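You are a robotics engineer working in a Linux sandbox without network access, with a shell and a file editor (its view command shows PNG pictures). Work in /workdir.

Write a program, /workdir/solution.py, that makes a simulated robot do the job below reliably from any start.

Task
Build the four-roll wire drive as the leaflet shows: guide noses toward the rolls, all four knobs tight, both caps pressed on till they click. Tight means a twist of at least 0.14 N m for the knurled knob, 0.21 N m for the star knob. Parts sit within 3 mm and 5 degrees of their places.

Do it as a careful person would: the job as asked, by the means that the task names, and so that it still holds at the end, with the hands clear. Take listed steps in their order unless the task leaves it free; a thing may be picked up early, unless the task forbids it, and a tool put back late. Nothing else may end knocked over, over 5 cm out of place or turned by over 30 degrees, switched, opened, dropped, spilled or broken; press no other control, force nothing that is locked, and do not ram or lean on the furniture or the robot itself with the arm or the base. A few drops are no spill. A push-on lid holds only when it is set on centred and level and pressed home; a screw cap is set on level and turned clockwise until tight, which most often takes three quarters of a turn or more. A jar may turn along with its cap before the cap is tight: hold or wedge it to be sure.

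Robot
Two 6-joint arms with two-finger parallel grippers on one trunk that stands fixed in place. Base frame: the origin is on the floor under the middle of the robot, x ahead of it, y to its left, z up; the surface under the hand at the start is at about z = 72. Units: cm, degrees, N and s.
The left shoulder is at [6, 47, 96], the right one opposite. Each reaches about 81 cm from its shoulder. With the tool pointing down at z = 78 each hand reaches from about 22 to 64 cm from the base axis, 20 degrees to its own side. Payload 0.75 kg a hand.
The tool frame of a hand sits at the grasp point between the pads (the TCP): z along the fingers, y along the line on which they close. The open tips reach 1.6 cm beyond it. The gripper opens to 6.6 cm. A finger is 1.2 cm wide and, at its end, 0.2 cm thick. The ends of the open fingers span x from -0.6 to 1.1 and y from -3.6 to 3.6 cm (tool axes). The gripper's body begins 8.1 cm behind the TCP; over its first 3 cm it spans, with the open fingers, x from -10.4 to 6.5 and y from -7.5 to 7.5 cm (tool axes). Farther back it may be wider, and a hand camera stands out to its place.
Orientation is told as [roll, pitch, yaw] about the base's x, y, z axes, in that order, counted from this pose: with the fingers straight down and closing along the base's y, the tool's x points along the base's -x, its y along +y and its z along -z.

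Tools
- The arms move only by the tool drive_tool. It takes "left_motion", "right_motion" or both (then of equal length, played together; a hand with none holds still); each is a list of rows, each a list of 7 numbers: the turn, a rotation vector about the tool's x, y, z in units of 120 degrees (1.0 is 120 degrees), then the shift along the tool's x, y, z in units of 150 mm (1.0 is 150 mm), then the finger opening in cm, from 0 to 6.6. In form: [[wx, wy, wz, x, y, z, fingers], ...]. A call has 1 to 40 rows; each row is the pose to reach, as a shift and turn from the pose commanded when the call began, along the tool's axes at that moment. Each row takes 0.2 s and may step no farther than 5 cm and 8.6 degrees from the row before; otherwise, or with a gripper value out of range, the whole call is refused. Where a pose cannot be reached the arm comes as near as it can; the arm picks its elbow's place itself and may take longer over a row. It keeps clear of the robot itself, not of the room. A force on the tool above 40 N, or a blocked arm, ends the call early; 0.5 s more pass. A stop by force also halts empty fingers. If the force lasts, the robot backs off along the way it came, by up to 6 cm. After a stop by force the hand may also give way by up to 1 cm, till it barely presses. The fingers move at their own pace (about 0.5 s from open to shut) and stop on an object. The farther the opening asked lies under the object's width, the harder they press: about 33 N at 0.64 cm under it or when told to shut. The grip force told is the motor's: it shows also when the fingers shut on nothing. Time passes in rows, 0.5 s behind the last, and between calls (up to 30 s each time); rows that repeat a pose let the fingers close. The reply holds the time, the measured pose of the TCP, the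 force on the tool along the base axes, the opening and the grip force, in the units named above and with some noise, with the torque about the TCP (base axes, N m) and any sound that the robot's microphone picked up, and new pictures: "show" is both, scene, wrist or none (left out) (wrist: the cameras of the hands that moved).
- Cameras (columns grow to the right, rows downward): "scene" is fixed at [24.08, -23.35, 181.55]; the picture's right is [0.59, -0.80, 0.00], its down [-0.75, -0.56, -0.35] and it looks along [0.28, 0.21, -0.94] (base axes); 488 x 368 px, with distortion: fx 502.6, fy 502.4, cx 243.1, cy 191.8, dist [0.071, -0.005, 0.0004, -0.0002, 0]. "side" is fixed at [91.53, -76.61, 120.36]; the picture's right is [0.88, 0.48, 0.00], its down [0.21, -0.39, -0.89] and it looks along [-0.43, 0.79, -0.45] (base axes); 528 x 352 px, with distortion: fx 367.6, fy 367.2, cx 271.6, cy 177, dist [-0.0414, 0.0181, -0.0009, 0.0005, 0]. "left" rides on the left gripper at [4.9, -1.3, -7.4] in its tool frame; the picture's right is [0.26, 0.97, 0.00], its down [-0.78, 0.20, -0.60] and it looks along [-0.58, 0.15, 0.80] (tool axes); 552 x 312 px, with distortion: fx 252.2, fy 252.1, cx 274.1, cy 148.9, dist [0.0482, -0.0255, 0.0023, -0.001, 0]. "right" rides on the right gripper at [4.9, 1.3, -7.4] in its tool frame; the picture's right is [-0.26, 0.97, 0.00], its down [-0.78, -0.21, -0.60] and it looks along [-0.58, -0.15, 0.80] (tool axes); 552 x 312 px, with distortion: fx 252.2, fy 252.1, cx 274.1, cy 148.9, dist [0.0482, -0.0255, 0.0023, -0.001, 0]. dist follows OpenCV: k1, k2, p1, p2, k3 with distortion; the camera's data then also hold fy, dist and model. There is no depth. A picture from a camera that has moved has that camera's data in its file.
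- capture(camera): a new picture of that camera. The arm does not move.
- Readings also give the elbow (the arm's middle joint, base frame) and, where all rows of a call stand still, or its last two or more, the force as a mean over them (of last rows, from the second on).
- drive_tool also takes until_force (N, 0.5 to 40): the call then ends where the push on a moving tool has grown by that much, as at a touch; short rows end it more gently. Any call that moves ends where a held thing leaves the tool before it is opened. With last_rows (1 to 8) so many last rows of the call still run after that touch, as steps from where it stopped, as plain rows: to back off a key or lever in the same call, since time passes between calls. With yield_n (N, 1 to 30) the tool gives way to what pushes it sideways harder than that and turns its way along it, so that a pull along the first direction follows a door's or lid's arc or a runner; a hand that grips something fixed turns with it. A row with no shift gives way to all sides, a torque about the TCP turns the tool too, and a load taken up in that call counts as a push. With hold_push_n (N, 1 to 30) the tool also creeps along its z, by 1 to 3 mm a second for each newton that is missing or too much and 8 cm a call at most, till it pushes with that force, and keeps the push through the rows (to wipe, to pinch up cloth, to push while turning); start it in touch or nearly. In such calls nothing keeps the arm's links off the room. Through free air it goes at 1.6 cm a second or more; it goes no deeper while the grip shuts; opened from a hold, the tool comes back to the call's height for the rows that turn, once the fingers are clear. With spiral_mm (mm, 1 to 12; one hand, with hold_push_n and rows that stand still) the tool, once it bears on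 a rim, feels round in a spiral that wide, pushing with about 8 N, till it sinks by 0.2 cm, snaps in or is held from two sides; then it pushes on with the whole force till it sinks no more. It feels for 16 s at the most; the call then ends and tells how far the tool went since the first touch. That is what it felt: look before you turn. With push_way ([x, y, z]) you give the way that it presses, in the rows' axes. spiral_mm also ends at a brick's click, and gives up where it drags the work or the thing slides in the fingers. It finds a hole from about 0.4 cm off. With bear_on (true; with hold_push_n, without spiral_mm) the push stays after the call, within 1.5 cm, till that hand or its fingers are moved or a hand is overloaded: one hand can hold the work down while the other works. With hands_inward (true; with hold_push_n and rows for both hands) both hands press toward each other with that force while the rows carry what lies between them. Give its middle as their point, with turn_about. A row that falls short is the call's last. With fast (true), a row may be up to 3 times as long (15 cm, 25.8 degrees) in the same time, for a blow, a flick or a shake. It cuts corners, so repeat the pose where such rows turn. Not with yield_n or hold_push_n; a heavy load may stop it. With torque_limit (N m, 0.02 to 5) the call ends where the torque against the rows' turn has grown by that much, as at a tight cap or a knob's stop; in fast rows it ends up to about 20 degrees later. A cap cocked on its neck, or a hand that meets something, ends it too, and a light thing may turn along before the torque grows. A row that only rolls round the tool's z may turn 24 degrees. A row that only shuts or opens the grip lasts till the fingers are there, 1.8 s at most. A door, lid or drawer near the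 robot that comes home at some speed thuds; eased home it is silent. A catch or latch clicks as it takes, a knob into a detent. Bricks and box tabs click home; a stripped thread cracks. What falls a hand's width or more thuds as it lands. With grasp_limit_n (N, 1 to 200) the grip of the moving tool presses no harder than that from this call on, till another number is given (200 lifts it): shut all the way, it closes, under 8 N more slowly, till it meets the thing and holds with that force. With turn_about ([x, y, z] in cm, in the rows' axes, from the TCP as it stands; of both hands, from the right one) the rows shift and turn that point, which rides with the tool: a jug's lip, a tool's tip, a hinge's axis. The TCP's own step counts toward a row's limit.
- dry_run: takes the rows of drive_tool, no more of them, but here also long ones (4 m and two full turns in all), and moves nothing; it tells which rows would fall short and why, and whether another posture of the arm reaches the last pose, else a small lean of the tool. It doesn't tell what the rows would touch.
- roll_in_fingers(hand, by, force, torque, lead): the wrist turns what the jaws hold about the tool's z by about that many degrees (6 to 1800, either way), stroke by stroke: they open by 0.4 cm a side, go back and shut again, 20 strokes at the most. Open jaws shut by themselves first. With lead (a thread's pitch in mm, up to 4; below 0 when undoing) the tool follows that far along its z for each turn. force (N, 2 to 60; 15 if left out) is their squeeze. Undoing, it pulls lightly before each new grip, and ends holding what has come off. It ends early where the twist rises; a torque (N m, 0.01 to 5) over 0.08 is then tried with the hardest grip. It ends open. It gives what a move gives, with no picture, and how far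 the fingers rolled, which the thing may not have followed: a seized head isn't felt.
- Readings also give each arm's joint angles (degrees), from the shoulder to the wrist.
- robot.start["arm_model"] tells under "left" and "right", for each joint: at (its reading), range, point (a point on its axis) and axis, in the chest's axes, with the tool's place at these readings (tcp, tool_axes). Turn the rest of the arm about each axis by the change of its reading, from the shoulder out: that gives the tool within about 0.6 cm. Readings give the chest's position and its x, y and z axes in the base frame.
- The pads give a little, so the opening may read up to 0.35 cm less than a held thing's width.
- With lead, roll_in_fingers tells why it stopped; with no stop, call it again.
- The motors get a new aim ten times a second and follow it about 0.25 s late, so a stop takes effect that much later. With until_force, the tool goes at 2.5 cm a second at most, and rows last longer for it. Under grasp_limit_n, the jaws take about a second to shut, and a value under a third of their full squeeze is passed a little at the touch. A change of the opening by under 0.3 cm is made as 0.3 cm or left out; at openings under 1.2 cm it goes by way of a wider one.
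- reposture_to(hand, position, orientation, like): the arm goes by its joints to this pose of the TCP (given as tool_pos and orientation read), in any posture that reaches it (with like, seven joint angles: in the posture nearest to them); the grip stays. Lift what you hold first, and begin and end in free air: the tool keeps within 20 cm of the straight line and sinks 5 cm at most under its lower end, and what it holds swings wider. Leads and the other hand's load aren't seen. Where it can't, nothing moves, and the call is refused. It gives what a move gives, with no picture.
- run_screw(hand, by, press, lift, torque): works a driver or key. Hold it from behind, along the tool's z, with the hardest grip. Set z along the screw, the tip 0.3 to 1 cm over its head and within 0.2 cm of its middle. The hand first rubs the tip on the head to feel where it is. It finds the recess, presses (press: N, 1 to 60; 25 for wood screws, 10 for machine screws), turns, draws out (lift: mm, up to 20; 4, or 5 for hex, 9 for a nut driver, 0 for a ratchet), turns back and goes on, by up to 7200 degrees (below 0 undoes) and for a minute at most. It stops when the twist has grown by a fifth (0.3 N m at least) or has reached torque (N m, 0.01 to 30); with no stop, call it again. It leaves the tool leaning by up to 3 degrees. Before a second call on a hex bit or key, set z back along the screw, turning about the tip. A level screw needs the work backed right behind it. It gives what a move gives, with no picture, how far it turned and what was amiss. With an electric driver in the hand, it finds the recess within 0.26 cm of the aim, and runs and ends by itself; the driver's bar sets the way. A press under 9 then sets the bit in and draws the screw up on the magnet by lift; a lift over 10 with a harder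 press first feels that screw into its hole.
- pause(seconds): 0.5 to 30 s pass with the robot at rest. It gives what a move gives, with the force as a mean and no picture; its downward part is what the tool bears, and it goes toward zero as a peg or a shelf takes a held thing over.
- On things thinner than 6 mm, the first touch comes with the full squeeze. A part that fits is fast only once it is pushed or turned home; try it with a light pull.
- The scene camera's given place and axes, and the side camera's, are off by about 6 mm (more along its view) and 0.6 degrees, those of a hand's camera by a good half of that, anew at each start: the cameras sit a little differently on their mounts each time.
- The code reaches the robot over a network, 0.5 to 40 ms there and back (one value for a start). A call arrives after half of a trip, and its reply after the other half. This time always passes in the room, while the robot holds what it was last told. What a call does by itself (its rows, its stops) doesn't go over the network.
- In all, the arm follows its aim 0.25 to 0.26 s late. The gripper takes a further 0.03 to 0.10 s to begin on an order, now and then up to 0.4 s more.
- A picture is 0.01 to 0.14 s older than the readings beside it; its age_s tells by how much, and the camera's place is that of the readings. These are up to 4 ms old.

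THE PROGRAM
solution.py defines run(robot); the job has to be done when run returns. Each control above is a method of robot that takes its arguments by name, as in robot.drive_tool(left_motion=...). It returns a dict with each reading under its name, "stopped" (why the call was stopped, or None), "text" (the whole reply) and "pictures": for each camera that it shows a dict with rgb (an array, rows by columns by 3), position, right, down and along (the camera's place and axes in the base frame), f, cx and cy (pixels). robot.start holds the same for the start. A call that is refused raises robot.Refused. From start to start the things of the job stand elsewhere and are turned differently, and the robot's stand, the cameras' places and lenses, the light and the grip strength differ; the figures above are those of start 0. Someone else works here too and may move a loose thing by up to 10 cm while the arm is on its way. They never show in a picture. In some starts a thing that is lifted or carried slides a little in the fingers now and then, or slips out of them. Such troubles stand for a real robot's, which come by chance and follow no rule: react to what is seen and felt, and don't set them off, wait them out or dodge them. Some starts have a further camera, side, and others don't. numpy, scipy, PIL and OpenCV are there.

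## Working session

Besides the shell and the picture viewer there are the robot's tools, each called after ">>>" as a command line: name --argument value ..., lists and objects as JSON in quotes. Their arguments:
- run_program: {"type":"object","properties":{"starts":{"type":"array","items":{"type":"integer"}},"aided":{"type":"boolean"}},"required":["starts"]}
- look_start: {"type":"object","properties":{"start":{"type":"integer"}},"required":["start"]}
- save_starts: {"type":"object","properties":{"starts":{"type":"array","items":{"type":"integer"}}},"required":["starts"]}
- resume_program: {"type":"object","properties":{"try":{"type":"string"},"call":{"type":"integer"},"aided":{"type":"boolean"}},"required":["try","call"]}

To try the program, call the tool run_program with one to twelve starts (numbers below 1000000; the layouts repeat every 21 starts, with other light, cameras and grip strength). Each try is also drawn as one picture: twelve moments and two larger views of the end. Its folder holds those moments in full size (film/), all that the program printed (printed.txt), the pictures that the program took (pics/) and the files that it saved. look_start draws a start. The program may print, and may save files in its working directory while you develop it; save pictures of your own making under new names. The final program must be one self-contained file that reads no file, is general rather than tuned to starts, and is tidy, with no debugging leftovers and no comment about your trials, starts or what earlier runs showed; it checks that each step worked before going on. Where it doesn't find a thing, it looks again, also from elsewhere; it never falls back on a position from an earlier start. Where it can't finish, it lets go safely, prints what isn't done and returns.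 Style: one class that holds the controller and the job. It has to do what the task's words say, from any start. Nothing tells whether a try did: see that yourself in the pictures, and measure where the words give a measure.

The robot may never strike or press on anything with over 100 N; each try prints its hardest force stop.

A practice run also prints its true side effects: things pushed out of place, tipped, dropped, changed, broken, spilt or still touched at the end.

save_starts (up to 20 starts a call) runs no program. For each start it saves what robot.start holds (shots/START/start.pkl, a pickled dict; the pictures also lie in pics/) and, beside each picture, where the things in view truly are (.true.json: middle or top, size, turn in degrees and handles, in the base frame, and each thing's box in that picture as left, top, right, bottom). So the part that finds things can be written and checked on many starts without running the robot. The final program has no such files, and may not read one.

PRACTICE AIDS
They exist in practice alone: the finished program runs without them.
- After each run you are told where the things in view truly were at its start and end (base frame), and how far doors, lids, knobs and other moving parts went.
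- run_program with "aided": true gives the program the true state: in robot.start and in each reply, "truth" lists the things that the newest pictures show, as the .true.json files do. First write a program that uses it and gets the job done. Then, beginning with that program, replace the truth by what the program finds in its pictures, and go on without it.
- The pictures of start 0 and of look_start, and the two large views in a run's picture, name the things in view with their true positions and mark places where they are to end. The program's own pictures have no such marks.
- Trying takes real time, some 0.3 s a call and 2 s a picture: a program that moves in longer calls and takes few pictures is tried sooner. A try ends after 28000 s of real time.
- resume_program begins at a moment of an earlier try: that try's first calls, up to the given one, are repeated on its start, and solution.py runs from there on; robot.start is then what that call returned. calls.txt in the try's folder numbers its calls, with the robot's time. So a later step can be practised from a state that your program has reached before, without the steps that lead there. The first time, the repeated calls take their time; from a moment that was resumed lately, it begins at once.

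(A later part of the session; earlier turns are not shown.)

```bash
cd /workdir && ls && wc -l src/* && cat src/g_job.py
```

```text
base.py
chk.py
crop.py
dev.py
ed1.py
ed2.py
exp.py
exp2.py
exp3.py
exp30.py
exp4.py
full.py
kin.py
lib0.py
lint.py
mk.py
mont.py
old
pics
pm.py
pp.py
runs
seg.sh
shots
solution.py
src
start0
t10.py
t11.py
t12.py
t13.py
t14.py
t15.py
t16.py
t17.py
t18.py
t19.py
t2.py
t20.py
t21.py
t22.py
t23.py
t24.py
t25.py
t26.py
t3.py
t30.py
t31.py
t32.py
t33.py
t34.py
t35.py
t36.py
t37.py
t38.py
t40.py
t41.py
t42.py
t43.py
t44.py
t45.py
t46.py
t47.py
t48.py
t49.py
t5.py
t50.py
t51.py
t52.py
t53.py
t6.py
t60.py
t61.py
t62.py
t63.py
t64.py
t65.py
t66.py
t67.py
t68.py
t69.py
t7.py
t70.py
t71.py
t72.py
t73.py
t8.py
t9.py
tmp
view.py
vis.py
vw.py
  143 src/a_geom.py
  200 src/b_vis.py
  238 src/c_shape.py
  129 src/d_spot.py
  356 src/e_core.py
  127 src/f_plan.py
  539 src/g_job.py
   47 src/x_dev.py
 1779 total

    # ------------------------------------------------------------ finding the parts

    def loose(self, name):
        return [part for part in self.parts if part.kind == name and not part.placed]

    def forget(self, part):
        self.parts = [other for other in self.parts if other is not part]
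        self.last_places.append(part.T[:2, 3])

    def survey_poses(self, cells):
        """Poses high over the table, each with its arm and the cells that its camera would see."""
        fixtures = self.fixtures(1.)
        for arm in self.arms:
            for x, y, tilt, turn in np.ndindex(4, 6, 2, 2):
                target = np.array([36 + 10 * x, (9 * y - 4) * arm.side, TABLE])
                T = self.viewpoint(arm, target, self.bearing(arm, target) * (.3 + .5 * turn), -14 * tilt * DEG, 30)
                if reach_margin(joints_for(arm, T)) > 6:
                    view = SimpleNamespace(T=T @ arm.mount, **arm.lens)
                    eye = view.T[:3, 3]
                    steep = np.linalg.norm(cells - eye, axis=1) < 1.55 * (eye[2] - TABLE)
                    blocked = hidden(cells, eye, fixtures + self.finger_solids(T, 6.6, .6))
                    yield arm, T, in_frame(view, cells, 22) & steep & ~blocked

    def take_stock(self, clues):
        """Add the missing parts from the clues, those with the most support first."""
        middles = np.array([apply(T, middle_of(name)) for _, name, T in clues]).reshape(-1, 3)
        alike = (cdist(middles, middles) < 1.5) & np.equal.outer(*[[clue[1] for clue in clues]] * 2)
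        scores = np.array([clue[0] for clue in clues])
        support = alike @ scores + scores
        for i in np.argsort(-support):
            _, name, T = clues[i]
            room = min(distance(apply(frame, middles[i] + .3 * UP), block)
                       for frame, blocks in self.obstacles() for block in blocks)
            wanted = sum(kind == name for kind, _ in STEPS) - sum(part.kind == name for part in self.parts)
            if support[i] > .15 and wanted and room > .7:
                self.parts.append(SimpleNamespace(kind=name, T=T, placed=False, support=support[i]))

    def survey(self):
        """Look over the table, always where least has been seen, until every part is accounted for."""
        cells = np.array([(x, y, TABLE + 1) for x in range(28, 79, 2) for y in range(-52, 53, 2)])
        need = np.exp(-(np.abs((cells[:, :2] - (52, 0)) / (24, 46)) ** 4).sum(1))
        for place in self.last_places:
            need += 20 * np.exp(-(np.linalg.norm(cells[:, :2] - place, axis=1) / 10) ** 2)
        poses, known, clues, arm = list(self.survey_poses(cells)), self.parts, [], self.right
        for _ in range(24):
            arm, T, seen = poses.pop(np.argmax([need[seen].sum() * (1 + .5 * (its is arm)) for its, _, seen in poses]))
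            self.make_room(arm)
            self.travel(arm, T, 88., grips=6.6, rest=1, show='wrist')
            view, self.parts = self.look(arm), list(known)
            view.blockers += self.fixtures()
            read_tones(view)
            clues += spot_parts(view)
            need[seen] *= .2
            self.take_stock(clues)
            doubtful = [part.T[:2, 3] for part in self.parts[len(known):] if part.support < .35]
            say('survey', arm.name, T[:3, 3], len(self.parts), np.array([p.support for p in self.parts[len(known):]]))
            if len(self.parts) == len(STEPS):
                if not doubtful:
                    break
                for place in doubtful:
                    need += 3 * np.exp(-(np.linalg.norm(cells[:, :2] - place, axis=1) / 4) ** 2)
        self.last_places = []

    def find_part(self, part, views, reach, turns=(0,)):
        """Fit a part near where it is thought to stand, searching in the last of the views."""
        views, model = [self.among(view, part) for view in views], part_model(part.kind)
        guesses = [turned(part.kind, part.T, turn * DEG) for turn in turns]
        fits = []
        for T in search_pose(views[-1], model, guesses, reach)[:3]:
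            prior = flat(*T[:2, 3], part.T[2, 3], yaw_of(T))
            fits.append(fit_pose(views, model, T, spread((1, 1, .2), (.4, .4, 8)), (5, 3, 2), prior))
        return best_fit(fits)

    def overlook(self, arm, part, heading):
        """The steepest pose from which the hand's camera sees a part from near by."""
        middle, obstacles = apply(part.T, (0, 0, 1)), self.obstacles()
        poses = [self.viewpoint(arm, middle, heading, tilt * DEG, distance)
                 for tilt in range(-6, 49, 6) for distance in (16, 19)]
        merits = self.rate(arm, poses, 6.6, obstacles)
        return poses[np.argmax(np.minimum(merits, .6))]

    def inspect(self, plan):
        """Look at the plan's part from near by; the view is returned if it is there."""
        arm, part = plan.arm, plan.part
        self.make_room(arm)
        self.reach(arm, self.overlook(arm, part, heading_of(plan.pick)), grips=6.6, show='wrist')
        view, period = self.look(arm), KINDS[part.kind].period
        turns = range(-30, 31, 6) if period or part.kind == 'star' else (0,)
        fit = best_fit([self.find_part(part, [view], 40, np.add(turns, half)) for half in (0, 180)[:1 + (period > 4)]])
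        like = 1.
        if part.T[2, 3] < TABLE + 1:
            toned = self.among(view, part)
            toned.blockers += self.fixtures()
            read_tones(toned)
            like = likeness(toned, part.kind, fit.T)[0]
        say('first', round(fit.share, 2), fit.count, round(like, 2), sh(inv(part.T) @ fit.T))
        if fit.share < .5 or like < .03:
            self.forget(part)
            raise RuntimeError('it is not where it was seen')
        self.settle_part(part, fit.T)
        return view

    @staticmethod
    def settle_part(part, T):
        part.T = flat(*T[:3, 3], yaw_of(T))

    # ------------------------------------------------------------ picking up

    def pick(self, plan, first):
        arm, part, shape = plan.arm, plan.part, KINDS[plan.part.kind]
        planned, opening = part.T, plan.width + 1.4 + 2.2 * abs(plan.skew)
        self.reach(arm, lifted(plan.pick, shape.height - shape.low + .6), grips=opening, show='wrist')
        fit = fit_pose([self.among(view, part) for view in (first, self.look(arm))], part_model(part.kind), part.T,
                       spread((1, 1, .3), (.4, .4, 8)), (6, 4, 3, 2))
        say('second', round(fit.share, 2), fit.count, sh(inv(part.T) @ fit.T))
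        if fit.share < .45:
            raise RuntimeError('it is not seen between the fingers')
        self.settle_part(part, fit.T)
        goal = (part.T @ inv(planned) if shape.period else pose(part.T[:3, 3] - planned[:3, 3])) @ plan.pick
        arm.square, self.sounds = inv(goal) @ part.T @ flat(0, 0, 0, plan.skew), ''
        self.grip(arm, part, goal, plan.width, 2.2 * abs(plan.skew))

    def grip(self, arm, part, goal, width, slack=0.):
        """Bring the open fingers down to a pose beside a part and shut them on it."""
        shape, opening = KINDS[part.kind], arm.grip
        above = lifted(goal, shape.height - shape.low + .4)
        miss = self.hover(arm, above, arm.square[:3, 3], .12, 3)
        self.slide(arm, lifted(above, miss[2]), goal, 6)
        say('down miss', self.tool(arm)[:3, 3] - goal[:3, 3])
        if self.tool(arm)[2, 3] > goal[2, 3] + .45:
            raise RuntimeError('the fingers did not get down beside it')
        self.fingers(arm, 0)
        say('width', arm.width, self.reply[arm.name + '_finger_force'], self.tool(arm)[:3, 3] - goal[:3, 3])
        if not -.45 < arm.width - width < .25 + slack:
            self.fingers(arm, opening)
            raise RuntimeError('the grip has the wrong width')
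        arm.part, arm.held = part, self.between_pads(arm, inv(self.tool(arm)) @ part.T)

    def fetch(self, name, goal):
        """Take a part of this kind in a grip that suits the goal, by way of the table if need be."""
        for _ in range(6):
            if self.last_places or not self.loose(name):
                self.survey()
            if not self.loose(name):
                raise LookupError('it is nowhere to be seen')
            rough = self.plan_leg(name, goal)
            self.stage = 'pick ' + name
            view = self.inspect(rough)
            plan = self.plan_move(rough.part, rough.goal, [rough.arm])
            say('plan', name, rough.arm.name, 'relay' * (rough.goal is not goal), '%.2f %.2f' % (rough.merit, plan.merit))
            if plan.merit > min(rough.merit - .2, .3):
                self.pick(plan, view)
                if plan.goal is goal:
                    return plan.arm
                self.stage = 'relay ' + name
                self.put_down(plan.arm, [plan.goal])
        raise RuntimeError('no grip suits its place')

    @staticmethod
    def between_pads(arm, held):
        """A pose in the hand as the pads allow it: centred between them and pivoted only about their axis."""
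        turn = held[:3, :3] @ arm.square[:3, :3].T
        return pose((held[0, 3], arm.square[1, 3], held[2, 3]),
                    about(1, np.arctan2(turn[0, 2] - turn[2, 0], turn[0, 0] + turn[2, 2])) @ arm.square[:3, :3])

    @staticmethod
    def hold_errors(arm):
        """The ways in which the held part may lie off its pose in the hand, as columns in its own axes."""
        name, across = arm.part.kind, arm.held[1, :3] * (1, 1, 0)
        axes, pad = np.c_[np.cross(across, UP), across, UP], UP * (KINDS[name].low + .4)
        ways = np.block([[axes, np.cross(pad, axes.T).T], [0 * axes, axes]])
        return ways * spread((.25, .04, .25), (.6, 3, .5 if name in GUIDES else 4))

    # ------------------------------------------------------------ lining up

    def side_view(self, worker):
        """Pose from which the free hand's camera best sees the held part across the working camera's view."""
        arm, tool, part = self.other(worker), self.tool(worker), worker.part
        point = part.T[:3, 3]
        own = (tool @ worker.mount)[:2, 3] - point[:2]
        busy = np.vstack([apply(lifted(tool, dz), hand_points(worker.width, worker.side)[0]) for dz in (0, -3)])
        solids = self.finger_solids(tool, worker.width) + self.solids(part)
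        poses = [self.viewpoint(arm, point, self.bearing(arm, point) + turn * DEG, tilt * DEG, distance)
                 for turn in range(-45, 46, 15) for tilt in (32, 42) for distance in (20, 23, 26, 30)]
        best = None, 0
        for T, merit in zip(poses, self.rate(arm, poses, 6.6, self.obstacles())):
            if merit > .4 and cdist(apply(T, hand_points(6.6, arm.side)[0]), busy).min() > 3.5:
                eye = (T @ arm.mount)[:3, 3]
                way = eye - point
                across = abs(own[0] * way[1] - own[1] * way[0]) / np.linalg.norm(own) / np.linalg.norm(way)
                E, own_solids = part_edges(part.kind, apply(inv(part.T), eye))
                E = E[~hidden(E[:, :3], apply(inv(part.T), eye), own_solids)]
                worth = across * (~hidden(apply(part.T, E[:, :3]), eye, solids)).sum() ** .5 / np.linalg.norm(way)
                if worth > best[1]:
                    best = T, worth
        return best[0]

    def anchor(self, view):
        """Correct a view's pose by the plate in it."""
        fit = fit_pose([self.among(view)], plate_model, self.plate, spread(.1, .2), (4, 3, 2))
        say('plate', view.arm.name, round(fit.share, 2), fit.count, sh(inv(self.plate) @ fit.T))
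        if fit.share > .6:
            view.T = self.plate @ inv(fit.T) @ view.T
        return view

    def both_views(self, arm):
        """Pictures of the free hand's camera, brought to the side if it can be, and of the working hand's."""
        other = self.other(arm)
        side = self.side_view(arm) if other.parked and arm.part else None
        if side is not None:
            self.travel(other, side, grips=6.6, rest=1, show='wrist')
        return [self.anchor(self.look(one)) for one in (other, arm) if not one.parked]

    def measure_hold(self, arm, views, suspect):
        """See how the part lies in the hand, searching wider if it may have slid."""
        part, errors, model = arm.part, self.hold_errors(arm), part_model(arm.part.kind)
        hand, tool = views[-1].T @ inv(arm.mount), views[-1].tool
        guess, prior = hand @ arm.held, hand @ self.between_pads(arm, arm.held)
        views = [self.among(view, part) for view in views]
        fit = fit_pose(views, model, guess, errors, (7, 5, 3, 2), prior)
        say('hold', round(fit.share, 2), fit.count, sh(inv(guess) @ fit.T), sh(inv(tool) @ fit.T)[:3])
        if fit.share < (.8 if suspect else .66):
            shifts = np.linspace(-2.4, 2.4, 5)
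            starts = [prior @ step(errors @ (x, 0, z, 0, pivot, 0)) for x in shifts for z in shifts for pivot in (-4, 0, 4)]
            wide = best_fit([fit_pose(views, model, T, errors, (5, 3, 2)) for T in starts])
            say('wide', round(wide.share, 2), wide.count, sh(inv(guess) @ wide.T))
            fit = wide if wide.share > max(fit.share + .12, .66) else fit
        if fit.share > .5:
            arm.held, part.T = inv(tool) @ fit.T, fit.T
        return fit.share > .5

    def on_axle(self, seat, name, views):
        """The seat of a part that goes on a pressure arm's axle, moved to where that axle is seen."""
        base = min((part for part in self.parts if part.kind == name), key=lambda p: np.linalg.norm(gap(seat, p.T)[:3]))
        fit = fit_pose([self.among(view, base) for view in views], part_model(name), base.T,
                       spread((.1, .15, .03), (.2, .2, 2)), (4, 3, 2))
        say('base', round(fit.share, 2), fit.count, sh(inv(base.T) @ fit.T))
        if fit.share > .6:
            base.T = flat(*fit.T[:2, 3], base.T[2, 3], yaw_of(fit.T))
        return pose(np.r_[base.T[:2, 3] - seat[:2, 3], 0]) @ seat

    # ------------------------------------------------------------ setting down

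    @staticmethod
    def height(arm, seat):
        return arm.part.T[2, 3] - seat[2, 3]

    def lower(self, arm, seat, depth=0.):
        """Lower the held part toward its seat in short steps until it is there or stops; its height is returned."""
< truncated lines 354-355 >
            before = self.height(arm, seat)
            after = max(before - .5, depth - .3)
            self.slide(arm, lifted(goal, before), lifted(goal, after), 3)
            height = self.height(arm, seat)
            say('  h %.2f' % after, sh(inv(seat) @ arm.part.T), self.reply[arm.name + '_force'])
            if height < depth + .1 or before - height < .15:
                return height

    def relax(self, arm):
        """Take the load off an arm whose part bears on something."""
        arm.way = np.zeros(6)
        self.send(arm, [self.aim(arm, arm.q, 0)] * 2)

    def let_go(self, arm, T):
        """Open as wide as there is room and rise, leaving the part at the pose T."""
        self.relax(arm)
        part, tool, opening = arm.part, self.tool(arm), arm.width + .85
        part.T, arm.part = T, None
        way_up, obstacles = [lifted(tool, dz) for dz in range(4)], self.obstacles(part)
        for _ in range(3):
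            opening += .6 * (self.clearance(arm, way_up, opening + .6, obstacles).min() > .2)
        self.fingers(arm, min(opening, 6.6))
        say('release', opening, self.tool(arm)[:3, 3] - tool[:3, 3])
        self.glide(arm, lifted(tool, KINDS[part.kind].height + 1.5))

    def put_down(self, arm, goals):
        """Set the held part on the table, at the best of the goals or else at any free place."""
        seat = self.best_seat(arm, goals) if goals else None
        if seat is None:
            spots = self.free_spots(arm.part)
            spots = spots[np.argsort(np.linalg.norm(spots[:, :2] - (38, 4 * arm.side), axis=1))[:40:4]]
            seat = self.best_seat(arm, [flat(*spot, turn * DEG) for spot in spots
                                        for turn in range(0, round(KINDS[arm.part.kind].period / DEG) or 1, 20)])
        if seat is None:
            seat = flat(*spots[0], yaw_of(arm.part.T))
        self.make_room(arm)
        self.reach(arm, lifted(seat @ inv(arm.held), 1.2))
        self.lower(arm, seat, -.5)
        self.let_go(arm, flat(*arm.part.T[:2, 3], TABLE, yaw_of(arm.part.T)))

    def seek_hole(self, arm):
        """Feel round under a light push. The search has to end in a stop, which alone tells where the command is."""
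        way = forward(arm, arm.command)[:3, :3].T @ -UP
        self.send(arm, [arm.command] * 2, hold_push_n=6, push_way=way.tolist(), spiral_mm=3)
        if not self.reply['stopped']:
            self.slide(arm, self.tool(arm), lifted(self.tool(arm), -1), 12, until_force=1)

    def sink(self, arm, seat, point, drop, swing):
        """Lower the held part a little while the wrist alone draws one of its points over the seat and stirs it."""
        tool, J = self.tool(arm), forward(arm, arm.q, True)[1][:, 3:5]
        levers = J[:2] + np.cross(J[3:].T, apply(arm.part.T, point) - tool[:3, 3]).T[:2]
        miss = (apply(arm.part.T, point) - apply(seat, point))[:2]
        rows = np.arange(1, 41 if swing else 4)[:, None]
        track = -miss * max(1 - .05 / np.linalg.norm(miss), 0) * np.minimum(rows / 2, 1)
        sway = np.linalg.solve(levers, track.T).T + swing * np.sin(2 * np.pi * rows / (8, 10)) / np.linalg.norm(levers, axis=0)
        self.slide(arm, tool, lifted(tool, -drop), len(rows), sway)

    def feel_in(self, arm, seat):
        """Come down over the seat and sink onto it, stirring lightly wherever the part bears."""
        name, bearing = arm.part.kind, self.bearing(arm, seat[:3, 3])
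        depth = THREADS[name][0] if name in THREADS else CAP_REST if name == 'cap' else 0.
        point = np.array([(STUD_X + PIN_X) / 2 - AXLE_X if name == 'arm' else 0, 0, 0])
        aim = pose(-.04 * about(2, bearing)[:, 0]) @ seat  # a part that bears is pushed outward
        self.hover(arm, lifted(aim @ inv(arm.held), KINDS[name].entry + .4), apply(arm.held, point), .1)
        stalls, load, idle = 0, 0., self.reply[arm.name + '_force'][2]
        while stalls < 5:
            before = self.height(arm, seat)
            if stalls > 0:
                self.sink(arm, aim, point, np.clip((2 + stalls * (name != 'arm') - load) / 6, -.3, .3), .12 + .04 * stalls)
            else:
                self.sink(arm, aim, point, min(.5, before - depth + .25), .16 * (name == 'arm' and before > 1.1))
            height, load = self.height(arm, seat), self.reply[arm.name + '_force'][2] - idle
            miss = np.linalg.norm((apply(arm.part.T, point) - apply(seat, point))[:2])
            say('  h', stalls, sh(inv(seat) @ arm.part.T), '%.2f' % miss, self.reply[arm.name + '_force'], '%.1f' % load)
            if height < depth + (.17 if stalls else .1) or miss > .5:
                return miss < .35
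            stalls = stalls + 1 if before - height < .12 or load > 3 else 0
        return False

    def insert(self, arm, goal):
        """Bring the held part onto its seat, lining it up anew whenever it does not go on; the seat is returned."""
        part, name, seat = arm.part, arm.part.kind, None
        for attempt in range(5):
            if seat is None:
                seat = self.best_seat(arm, [goal])
                if seat is None:
                    break
                self.make_room(arm)
                self.stage = 'over ' + name
                self.reach(arm, lifted(seat @ inv(arm.held), KINDS[name].entry + 1.))
            views = self.both_views(arm)
            if not self.measure_hold(arm, views, attempt > 0):
                break
            if name in ('press', 'cap'):
                seat = self.on_axle(seat, 'arm' if name == 'press' else 'press', views)
            if self.rate(arm, [seat @ inv(arm.held)], arm.width + .5, self.obstacles(part))[0] < -.45:
                seat = None
                continue
            self.stage = 'insert ' + name
            if self.feel_in(arm, seat) and self.secure(arm, seat) or not self.draw_off(arm, seat):
                say('seated', sh(inv(seat) @ part.T), truth_near(self, seat))
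                return seat
        raise RuntimeError('it did not go onto its place')

    def draw_off(self, arm, seat):
        """Lift the held part straight off its seat; False if it holds fast there."""
        self.relax(arm)
        rise = KINDS[arm.part.kind].entry + 1. - self.height(arm, seat)
        return not self.clicked(arm.part) and self.glide(arm, lifted(self.tool(arm), rise), until_force=22)

    def secure(self, arm, seat):
        """Before the fingers open: a cap has to click, a knob to take on its thread."""
        if arm.part.kind == 'cap':
            return self.press_home(arm, seat)
        return arm.part.kind not in THREADS or self.start_thread(arm, seat)

    # ------------------------------------------------------------ the caps

    def clicked(self, part):
        return part.kind == 'cap' and ('snap' in self.sounds or 'click' in self.sounds)

    def press_home(self, arm, seat):
        """Press the cap straight down, harder step by step, till it clicks; between tries it may level itself."""
        for _ in range(3):
            for _ in range(16):
                felt = np.array(self.reply.get(arm.name + '_mean force', self.reply[arm.name + '_force']))
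                say('push', felt, sh(inv(seat) @ arm.part.T), truth_near(self, seat)[-1:])
                if self.clicked(arm.part) or np.linalg.norm(felt) > 32:
                    break
                torques = forward(arm, arm.q, True)[1][:3].T @ np.r_[.5 * felt[:2], -3.] / 100
                self.send(arm, [arm.command + GIVE * torques] * 2)
            self.relax(arm)
            if self.clicked(arm.part):
                return True
            self.send(arm, [arm.command] * 4, [arm.width + .7] * 2 + [0] * 2)
        return False

    # ------------------------------------------------------------ the knobs

    def start_thread(self, arm, seat):
        """Give the held knob a first turn and try it with a light pull."""
        axis, tool, arm.trim = pose(seat[:3, 3]), self.tool(arm), np.zeros(6)

        def at(angle, dz):
            return axis @ flat(0, 0, dz, angle * DEG) @ inv(axis) @ tool

        angles = np.arange(-20, 21, 4)
        merits = self.rate(arm, [at(a, 0) for a in angles], arm.width, self.obstacles(arm.part), 1.)
        first, *_, last = angles[(merits > min(merits[5] - .2, 0)) | (np.abs(angles) < 5)]
        turn = [at(a, -.3) for a in np.r_[last * ease(4), last + (first - last) * ease(8)]]
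        self.follow(arm, [joints_for(arm, T) for T in turn])
        before = arm.part.T[2, 3]
        self.follow(arm, [joints_for(arm, at(first, dz)) for dz in (.2, .4, .6, .6)])
        rise = arm.part.T[2, 3] - before
        self.follow(arm, [joints_for(arm, at(first, dz)) for dz in (.3, 0, -.1)])
        say('thread', first, last, 'rise %.2f' % rise)
        return rise < .3

    def twist(self, arm, axis):
        """Torque on the hand about an upright axis, in N m."""
        lever = (self.tool(arm)[:3, 3] - axis) / 100
        return self.reply[arm.name + '_torque'][2] + np.cross(lever, self.reply[arm.name + '_force'])[2]

    def tighten(self, part):
        """Run a knob down its thread stroke by stroke, then nip it up in small steps till the twist is high enough."""
        plan, (rest, pitch, tight) = self.plan_strokes(part), THREADS[part.kind]
        arm, axis, shape = plan.arm, part.T[:3, 3], KINDS[part.kind]
        say('strokes', arm.name, plan.tilt / DEG, plan.middle / DEG, plan.half / DEG)

        def at(angle):
            hold = grasp(part.kind, plan.middle + angle, plan.tilt)[0]
            return pose(axis + UP * max(rest - part.turns * pitch, .1)) @ hold

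        def position():
            return wrap(heading_of(self.tool(arm)) - plan.middle)

        def sweep(end):
            start = position()
            angles = start + (end - start) * glide_in(int(abs(end - start) / (6 * DEG)) + 2)
            return [joints_for(arm, at(angle)) for angle in angles]

        def take_hold(angle):
            path = [arm.q] + sweep(angle)
            self.follow(arm, path + path[-1:] * 2, [shape.width + 1.] * (len(path) + 1) + [0])
            if arm.width < shape.width - .6:
                raise RuntimeError('the fingers missed it')
            return position()

        self.make_room(arm)
        self.reach(arm, lifted(at(0), shape.height + .3), grips=shape.width + 1.)
        miss = self.hover(arm, lifted(at(0), shape.height), np.zeros(3), .15, 2)
        self.slide(arm, lifted(at(0), shape.height + miss[2]), at(0))
        arm.trim, idle, gained = np.zeros(6), [.1], 0.
        while gained < tight + .03:
            if part.turns > 12:
                raise RuntimeError('it turns without getting tight')
            start = take_hold(plan.half)
            free = self.follow(arm, sweep(-plan.half), torque_limit=tight + .11)
            part.turns += max(start - position(), 10 * DEG) / (2 * np.pi)
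            say('stroke', free, 'turns %.2f' % part.turns, 'twist %.2f' % self.twist(arm, axis),
                self.reply[arm.name + '_force'], arm.width, truth_near(self, part.T))
            if free and self.twist(arm, axis) < np.median(idle) + tight:
                idle.append(self.twist(arm, axis))
                continue
            start = take_hold(min(plan.half, 14 * DEG))
            for angle in np.arange(start, -min(plan.half, 14 * DEG), -1.5 * DEG):
                self.follow(arm, [joints_for(arm, at(angle))] * 2)
                gained = self.twist(arm, axis) - np.median(idle)
                say(' nip %.1f %.1f gained %.2f idle %.2f' % (angle / DEG, position() / DEG, gained, np.median(idle)), truth_near(self, part.T))
                if gained > tight + .12:
                    break
        self.fingers(arm, shape.width + 1.)
        say('opened', truth_near(self, part.T))
        self.follow(arm, sweep(0))
        self.glide(arm, lifted(self.tool(arm), shape.height + 1.5))
        say('risen', truth_near(self, part.T))

    # ------------------------------------------------------------ the job

    def confirm(self, arm, part):
        """Whether a part that has been let go is seen on its seat."""
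        fit = self.find_part(part, self.both_views(arm)[::-1], 6)
        say('confirm', round(fit.share, 2), fit.count, sh(inv(part.T) @ fit.T), truth_near(self, part.T))
        return fit.share > .45 and np.abs(gap(part.T, fit.T)[:3]).max() < .3

    def place(self, name, goal):
        """Fetch a part and leave it on its seat; one that is not seen to sit there is taken up and set again."""
        arm = self.fetch(name, goal)
        part = arm.part
        for attempt in range(3):
            seat, tool, width = self.insert(arm, goal), self.tool(arm), arm.width
            self.stage = 'release ' + name
            self.let_go(arm, seat)
            if name in THREADS or name == 'cap' or self.confirm(arm, part):
                break
            if attempt == 2:
                print(f'{NAMES[name]}: felt to be seated, but not seen clearly')
                break
            self.stage = 'regrip ' + name
            self.grip(arm, part, tool, width + .15)
            self.draw_off(arm, seat)
        part.placed, part.turns = True, 0.
        return part

    def mount(self, name, slot):
        """One step of the leaflet, begun anew after any setback."""
        part, patience = None, 10
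        while patience > 0:
            try:
                part = part or self.place(name, self.plate @ pose(slot))
                if name in THREADS:
                    self.stage = 'tighten ' + name
                    self.tighten(part)
                return True
            except (RuntimeError, LookupError, self.robot.Refused) as setback:
                print(f'{NAMES[name]}: {setback}')
                say('SETBACK', name, setback)
                self.stage = 'recover ' + name
                self.empty_hands()
                patience -= 5 if isinstance(setback, LookupError) else 1
        return False

    def empty_hands(self):
        """Put down what a hand still holds, and lift the fingers clear."""
        for arm in self.arms:
            try:
                if arm.part:
                    self.make_room(arm)
                    self.put_down(arm, [])
                elif not arm.parked:
                    self.fingers(arm, max(arm.grip, arm.width + .8))
                    self.glide(arm, lifted(self.tool(arm), np.clip(CARRY_HEIGHT - self.tool(arm)[2, 3], 0, 5)))
            except (RuntimeError, self.robot.Refused) as setback:
                print(f'{arm.name} hand: {setback}')

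    def build(self):
        steps = list(STEPS)
        if self.set_up():
            while steps and self.mount(*steps[0]):
                say('DONE', steps[0][0], self.reply['time'])
                steps.pop(0)
        for arm in self.arms:
            self.park(arm)
        if steps:
            print('Not done:', ', '.join(NAMES[name] for name, _ in steps))
        else:
            print('The wire drive is built.')
```

```bash
cd /workdir && cat src/f_plan.py && cat src/x_dev.py && cat mk.py && cat ed1.py | head -40
```

```text
    # ------------------------------------------------------------ choosing grasps

    def obstacles(self, subject=None):
        things = [(self.plate, PLATE_BLOCKS)] + [(p.T, KINDS[p.kind].blocks) for p in self.parts if p is not subject]
        if self.leaflet is not None:
            things.append((self.leaflet, [LEAFLET_BLOCK]))
        return [(inv(T), blocks) for T, blocks in things]

    @staticmethod
    def clearance(arm, tools, opening, obstacles):
        """Room around the hand at each tool pose. What lies right under the fingertips counts less."""
        points, margins = hand_points(opening, arm.side)
        X = np.array([apply(T, points) for T in tools]) + .4 * UP
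        room = X[..., 2] - TABLE
        for frame, blocks in obstacles:
            Y = apply(frame, X)
            for block in blocks:
                near = distance(Y[:, 0], block) < 16
                room[near] = np.minimum(room[near], distance(Y[near], block))
        return (room - margins).min(1)

    def rate(self, arm, tools, opening, obstacles, lift=5.):
        """Merit of tool poses: 1 with ample room and reach, below 0 where there is none."""
        joints = [joints_for(arm, T) for T in tools]
        reach = np.array([min(reach_margin(q), reach_margin(joints_for(arm, lifted(T, lift))))
                          for q, T in zip(joints, tools)])
        merit = np.minimum((reach - 2) / 5, 1)
        good = np.flatnonzero(merit > -.5)
        if len(good):
            room = self.clearance(arm, [tools[i] for i in good], opening, obstacles)
            merit[good] = np.minimum(merit[good], (room + .1) / .55)
        return merit - .04 * np.abs(np.array(joints)[:, 3])

    def stances(self, arm, name, T, tilt, spare, obstacles, skews=(0,)):
        """For each way to hold a part that stands at T: the best merit, the tool pose and the grip's width."""
        period, best = round(KINDS[name].period / DEG) or 10, {}
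        T = T if KINDS[name].period else flat(*T[:3, 3])
        for skew in skews:
            frame = T @ flat(0, 0, 0, skew * DEG)
            holds = [(heading % period, *grasp(name, heading * DEG, tilt))
                     for heading in range(0, 360, 90 if name in GUIDES else 10)
                     if abs(wrap(heading * DEG + yaw_of(frame) - self.bearing(arm, T[:3, 3]))) < 105 * DEG]
            for width in {hold[2] for hold in holds}:
                ways, tools = zip(*[(way, frame @ hold) for way, hold, its_width in holds if its_width == width])
                merits = self.rate(arm, tools, width + spare + .04 * abs(skew), obstacles)
                for way, tool, merit in zip(ways, tools, merits - .2 * (width != KINDS[name].width) - .015 * abs(skew)):
                    if merit > best.get(way, (-9,))[0]:
                        best[way] = merit, tool, width, skew
        return best

    def plan_move(self, part, goal, arms=None):
        """The best arm and grasp for one pick and place. On the way to the table a guide may be taken askew."""
        obstacles, best, name = self.obstacles(part), SimpleNamespace(merit=-9), part.kind
        skews = (0, -12, 12, -24, 24) if name in GUIDES and goal[2, 3] < TABLE + 1 else (0,)
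        for arm in arms or self.arms:
            for tilt in np.arange(0, 55, 6) * DEG:
                puts = self.stances(arm, name, goal, tilt, .5, obstacles)
                if max([put[0] for put in puts.values()], default=-9) + .1 <= max(best.merit, -.5):
                    continue
                picks = self.stances(arm, name, part.T, tilt, .8, obstacles, skews)
                for way in picks.keys() & puts.keys():
                    merits = picks[way][0], puts[way][0]
                    merit = min(merits) + .1 * max(merits) - .25 * abs(tilt - 12 * DEG)
                    if merit > best.merit:
                        _, tool, width, skew = picks[way]
                        best = SimpleNamespace(merit=merit, part=part, arm=arm, goal=goal, pick=tool, width=width,
                                               skew=skew * DEG)
        return best

    def free_spots(self, part):
        """Places on the table between the robot and the plate with room for a part and the fingers."""
        spots = np.array([(x, y, TABLE) for x in np.arange(31, 46, 2.) for y in np.arange(-20, 21, 2.)])
        room = np.min([distance(apply(frame, spots + .1 * UP), block)
                       for frame, blocks in self.obstacles(part) for block in blocks], 0)
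        return spots[room > (9 if part.kind == 'arm' else 5)]

    def plan_relay(self, part, goal):
        """First leg of a move in two legs, by way of a free place on the table."""
        home, spots, options = part.T, self.free_spots(part), []
        turns = range(-180, 180, 30) if KINDS[part.kind].period > 2 else (0, 20, 40) if KINDS[part.kind].period else (0,)
        for y in (0, -8, 8):
            spot = spots[np.linalg.norm(spots[:, :2] - (38, y), axis=1).argmin()]
            for turn in turns:
                part.T = flat(*spot, turn * DEG)
                options.append((self.plan_move(part, goal).merit, part.T))
        part.T, best = home, SimpleNamespace(merit=-9)
        for onward, T in sorted(options, key=lambda option: -option[0]):
            if onward > best.merit + .05:
                plan = self.plan_move(part, T)
                plan.merit = min(plan.merit, onward)
                best = max(best, plan, key=lambda p: p.merit)
        return best

    def plan_leg(self, name, goal):
        """The next pick and place that brings a part of this kind to the goal, or nearer to it."""
        loose = self.loose(name)
        plan = max((self.plan_move(part, goal) for part in loose), key=lambda p: p.merit)
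        if plan.merit < .3:
            relay = max((self.plan_relay(part, goal) for part in loose), key=lambda p: p.merit)
            if relay.merit > plan.merit + .15:
                plan = relay
        if plan.merit < -.3:
            raise RuntimeError('no hand can get at it')
        return plan

    def best_seat(self, arm, goals):
        """Among the goals and their like by symmetry, the one that the hand best reaches with its part."""
        period = KINDS[arm.part.kind].period or 10 * DEG
        seats = [goal @ flat(0, 0, 0, turn) for goal in goals for turn in np.arange(0, 2 * np.pi - .01, period)]
        merits = self.rate(arm, [seat @ inv(arm.held) for seat in seats], arm.width + .5, self.obstacles(arm.part))
        say('seat merit %.2f' % merits.max())
        return seats[merits.argmax()] if merits.max() > -.45 else None

    def plan_strokes(self, part):
        """Arm, tilt and the headings between which the hand can turn a knob on its seat the farthest."""
        obstacles, axis, best = self.obstacles(part), pose(part.T[:3, 3]), SimpleNamespace(worth=-9)
        for arm in self.arms:
            headings = self.bearing(arm, axis[:3, 3]) + np.arange(-90, 91, 4) * DEG
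            for tilt in np.arange(0, 55, 6) * DEG:
                tools = [axis @ grasp(part.kind, heading, tilt)[0] for heading in headings]
                good = np.r_[0, self.rate(arm, tools, KINDS[part.kind].width + 1, obstacles, 1.) > .1, 0]
                for first, last in np.flatnonzero(np.diff(good)).reshape(-1, 2):
                    middle, half = (headings[first] + headings[last - 1]) / 2, min((last - 1 - first) * 2, 55) * DEG
                    if half - .15 * tilt > best.worth:
                        best = SimpleNamespace(worth=half - .15 * tilt, arm=arm, tilt=tilt, middle=middle, half=half)
        return best


import os, pickle, base64, zlib
np.set_printoptions(precision=2,suppress=True,linewidth=220,floatmode='fixed')
def say(*a):
    if 'TAP' in globals():
        with open('say.txt','a') as f: print('[%d %.0fs]'%(len(TAP.log)-1,TAP.W.reply['time']),*a,file=f)
    else: print(*a)
def extra(W): return [l for l in W.reply['text'].split('\n') if not l.startswith(('left_','right_','time','chest','truth')) and 'joints allow' not in l]
def truth_near(W,T): return [(t['name'][:7],t['centre'],t['yaw'],t['tilt']) for t in W.reply.get('truth',[]) if np.hypot(*(t['centre'][:2]-T[:2,3]))<4.5 and abs(t['foot_top_z'][0]-T[2,3]-.4)<.9]
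KIND={'motor pinion':'pinion','inlet wire guide':'inlet','middle wire guide':'middle','outlet wire guide':'outlet','drive gear':'gear','drive roll':'drive','pressure arm':'arm','pressure roll':'press','knurled knob':'knurl','star knob':'star','axle cap':'cap'}
def truepose(t):
    k=KIND[t['name']];T=flat(*t['centre'][:2],t['foot_top_z'][0],(t['yaw']+90)*DEG)
    return T@pose({'inlet':(0,.65,0),'outlet':(0,-.65,0),'arm':(-3.45,0,0)}.get(k,(0,0,0)))
def sh(T): return np.r_[T[:3,3],Rotation.from_matrix(T[:3,:3]).as_euler('xyz',degrees=True)]
class Tap:
    def __init__(s,robot): s._r=robot;s.start=robot.start;s.Refused=robot.Refused;s.log=[('old',{},{},None)]*globals().get('CALL0',0)+[('start',{},robot.start,None)];s.W=None;s.truth={};s.states={}
    def __getattr__(s,name):
        f=getattr(s._r,name)
        def call(**k):
            W=s.W
            if s.log[-1][2].get('pictures') or name=='capture' or k.get('show'): s.states.setdefault(len(s.log)-1,s.state())
            o=f(**k);slim=dict(o,text='\n'.join(extra(SimpleNamespace(reply=o))),pictures={c:{a:b for a,b in p.items() if a!='rgb'} for c,p in (o.get('pictures') or {}).items()})
            for c,p in (o.get('pictures') or {}).items(): os.makedirs('my',exist_ok=True);cv2.imwrite(f'my/{len(s.log):03d}_{c}.png',np.uint8(p['rgb'])[...,::-1])
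            if 'truth' in o: slim['truth']=pickle.dumps(o['truth'])
            s.log.append((name,{a:np.float32(b) if 'motion' in a else b for a,b in k.items()},slim,dict(cal=W.calibration.copy(),parts=[(p.kind,p.T.copy()) for p in W.parts],held=[a.part and (a.part.kind,a.held.copy()) for a in W.arms],cmd=[a.command.copy() for a in W.arms],way=[a.way.copy() for a in W.arms],note=getattr(W,'stage',''))))
            if 'heard' in o.get('text',''): say('HEARD',[l for l in o['text'].split('\n') if 'heard' in l])
            if o.get('stopped') or 'out of reach' in o.get('text','') : say('STOPPED',o.get('stopped'),[l for l in o['text'].split('\n') if 'reach' in l])
            return o
        return call
    def state(s): return pickle.dumps({k:v for k,v in vars(s.W).items() if k not in ('robot','reply','trace')})
    def mark(s,label=''):
        s.states[len(s.log)-1]=s.state();print('== mark',len(s.log)-1,label,'t',s.W.reply['time'])
    def save(s): pickle.dump(s.log,open('log.pkl','wb'));pickle.dump(s.states,open('states.pkl','wb'))
def begin(robot,state=None):
    R=globals()['TAP']=Tap(robot)
    if state is None: W=WireDrive(R)
    else:
        W=WireDrive.__new__(WireDrive);vars(W).update(pickle.loads(zlib.decompress(base64.b64decode(state))));W.robot=R;W.reply=robot.start;W.trace=[]
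    R.W=W;return R,W
def run(robot):
    R,W=begin(robot,globals().get('STATE'))
    try: experiment(R,W)
    except Exception:
        import traceback;print(traceback.format_exc())
    R.mark('end');R.save()
def experiment(R,W): W.build()
import sys,glob,pickle,base64,zlib
# mk.py experiment.py [run call]
s=''.join(open(f).read() for f in sorted(glob.glob('src/[a-x]_*.py')))+'\n'+open(sys.argv[1]).read()
if len(sys.argv)>2:
    st=pickle.load(open(f'runs/{sys.argv[2]}/states.pkl','rb'));s+='\nSTATE=%r\n'%base64.b64encode(zlib.compress(st[int(sys.argv[3])])).decode()+'CALL0=%s\n'%sys.argv[-1]
open('solution.py','w').write(s);compile(s,'solution.py','exec')
import re
def sub(f,a,b):
    s=open(f).read();assert s.count(a)==1,(f,a,s.count(a));open(f,'w').write(s.replace(a,b))
def between(f,a,b,new):
    s=open(f).read();i=s.index(a);j=s.index(b,i);open(f,'w').write(s[:i]+new+s[j:])
```

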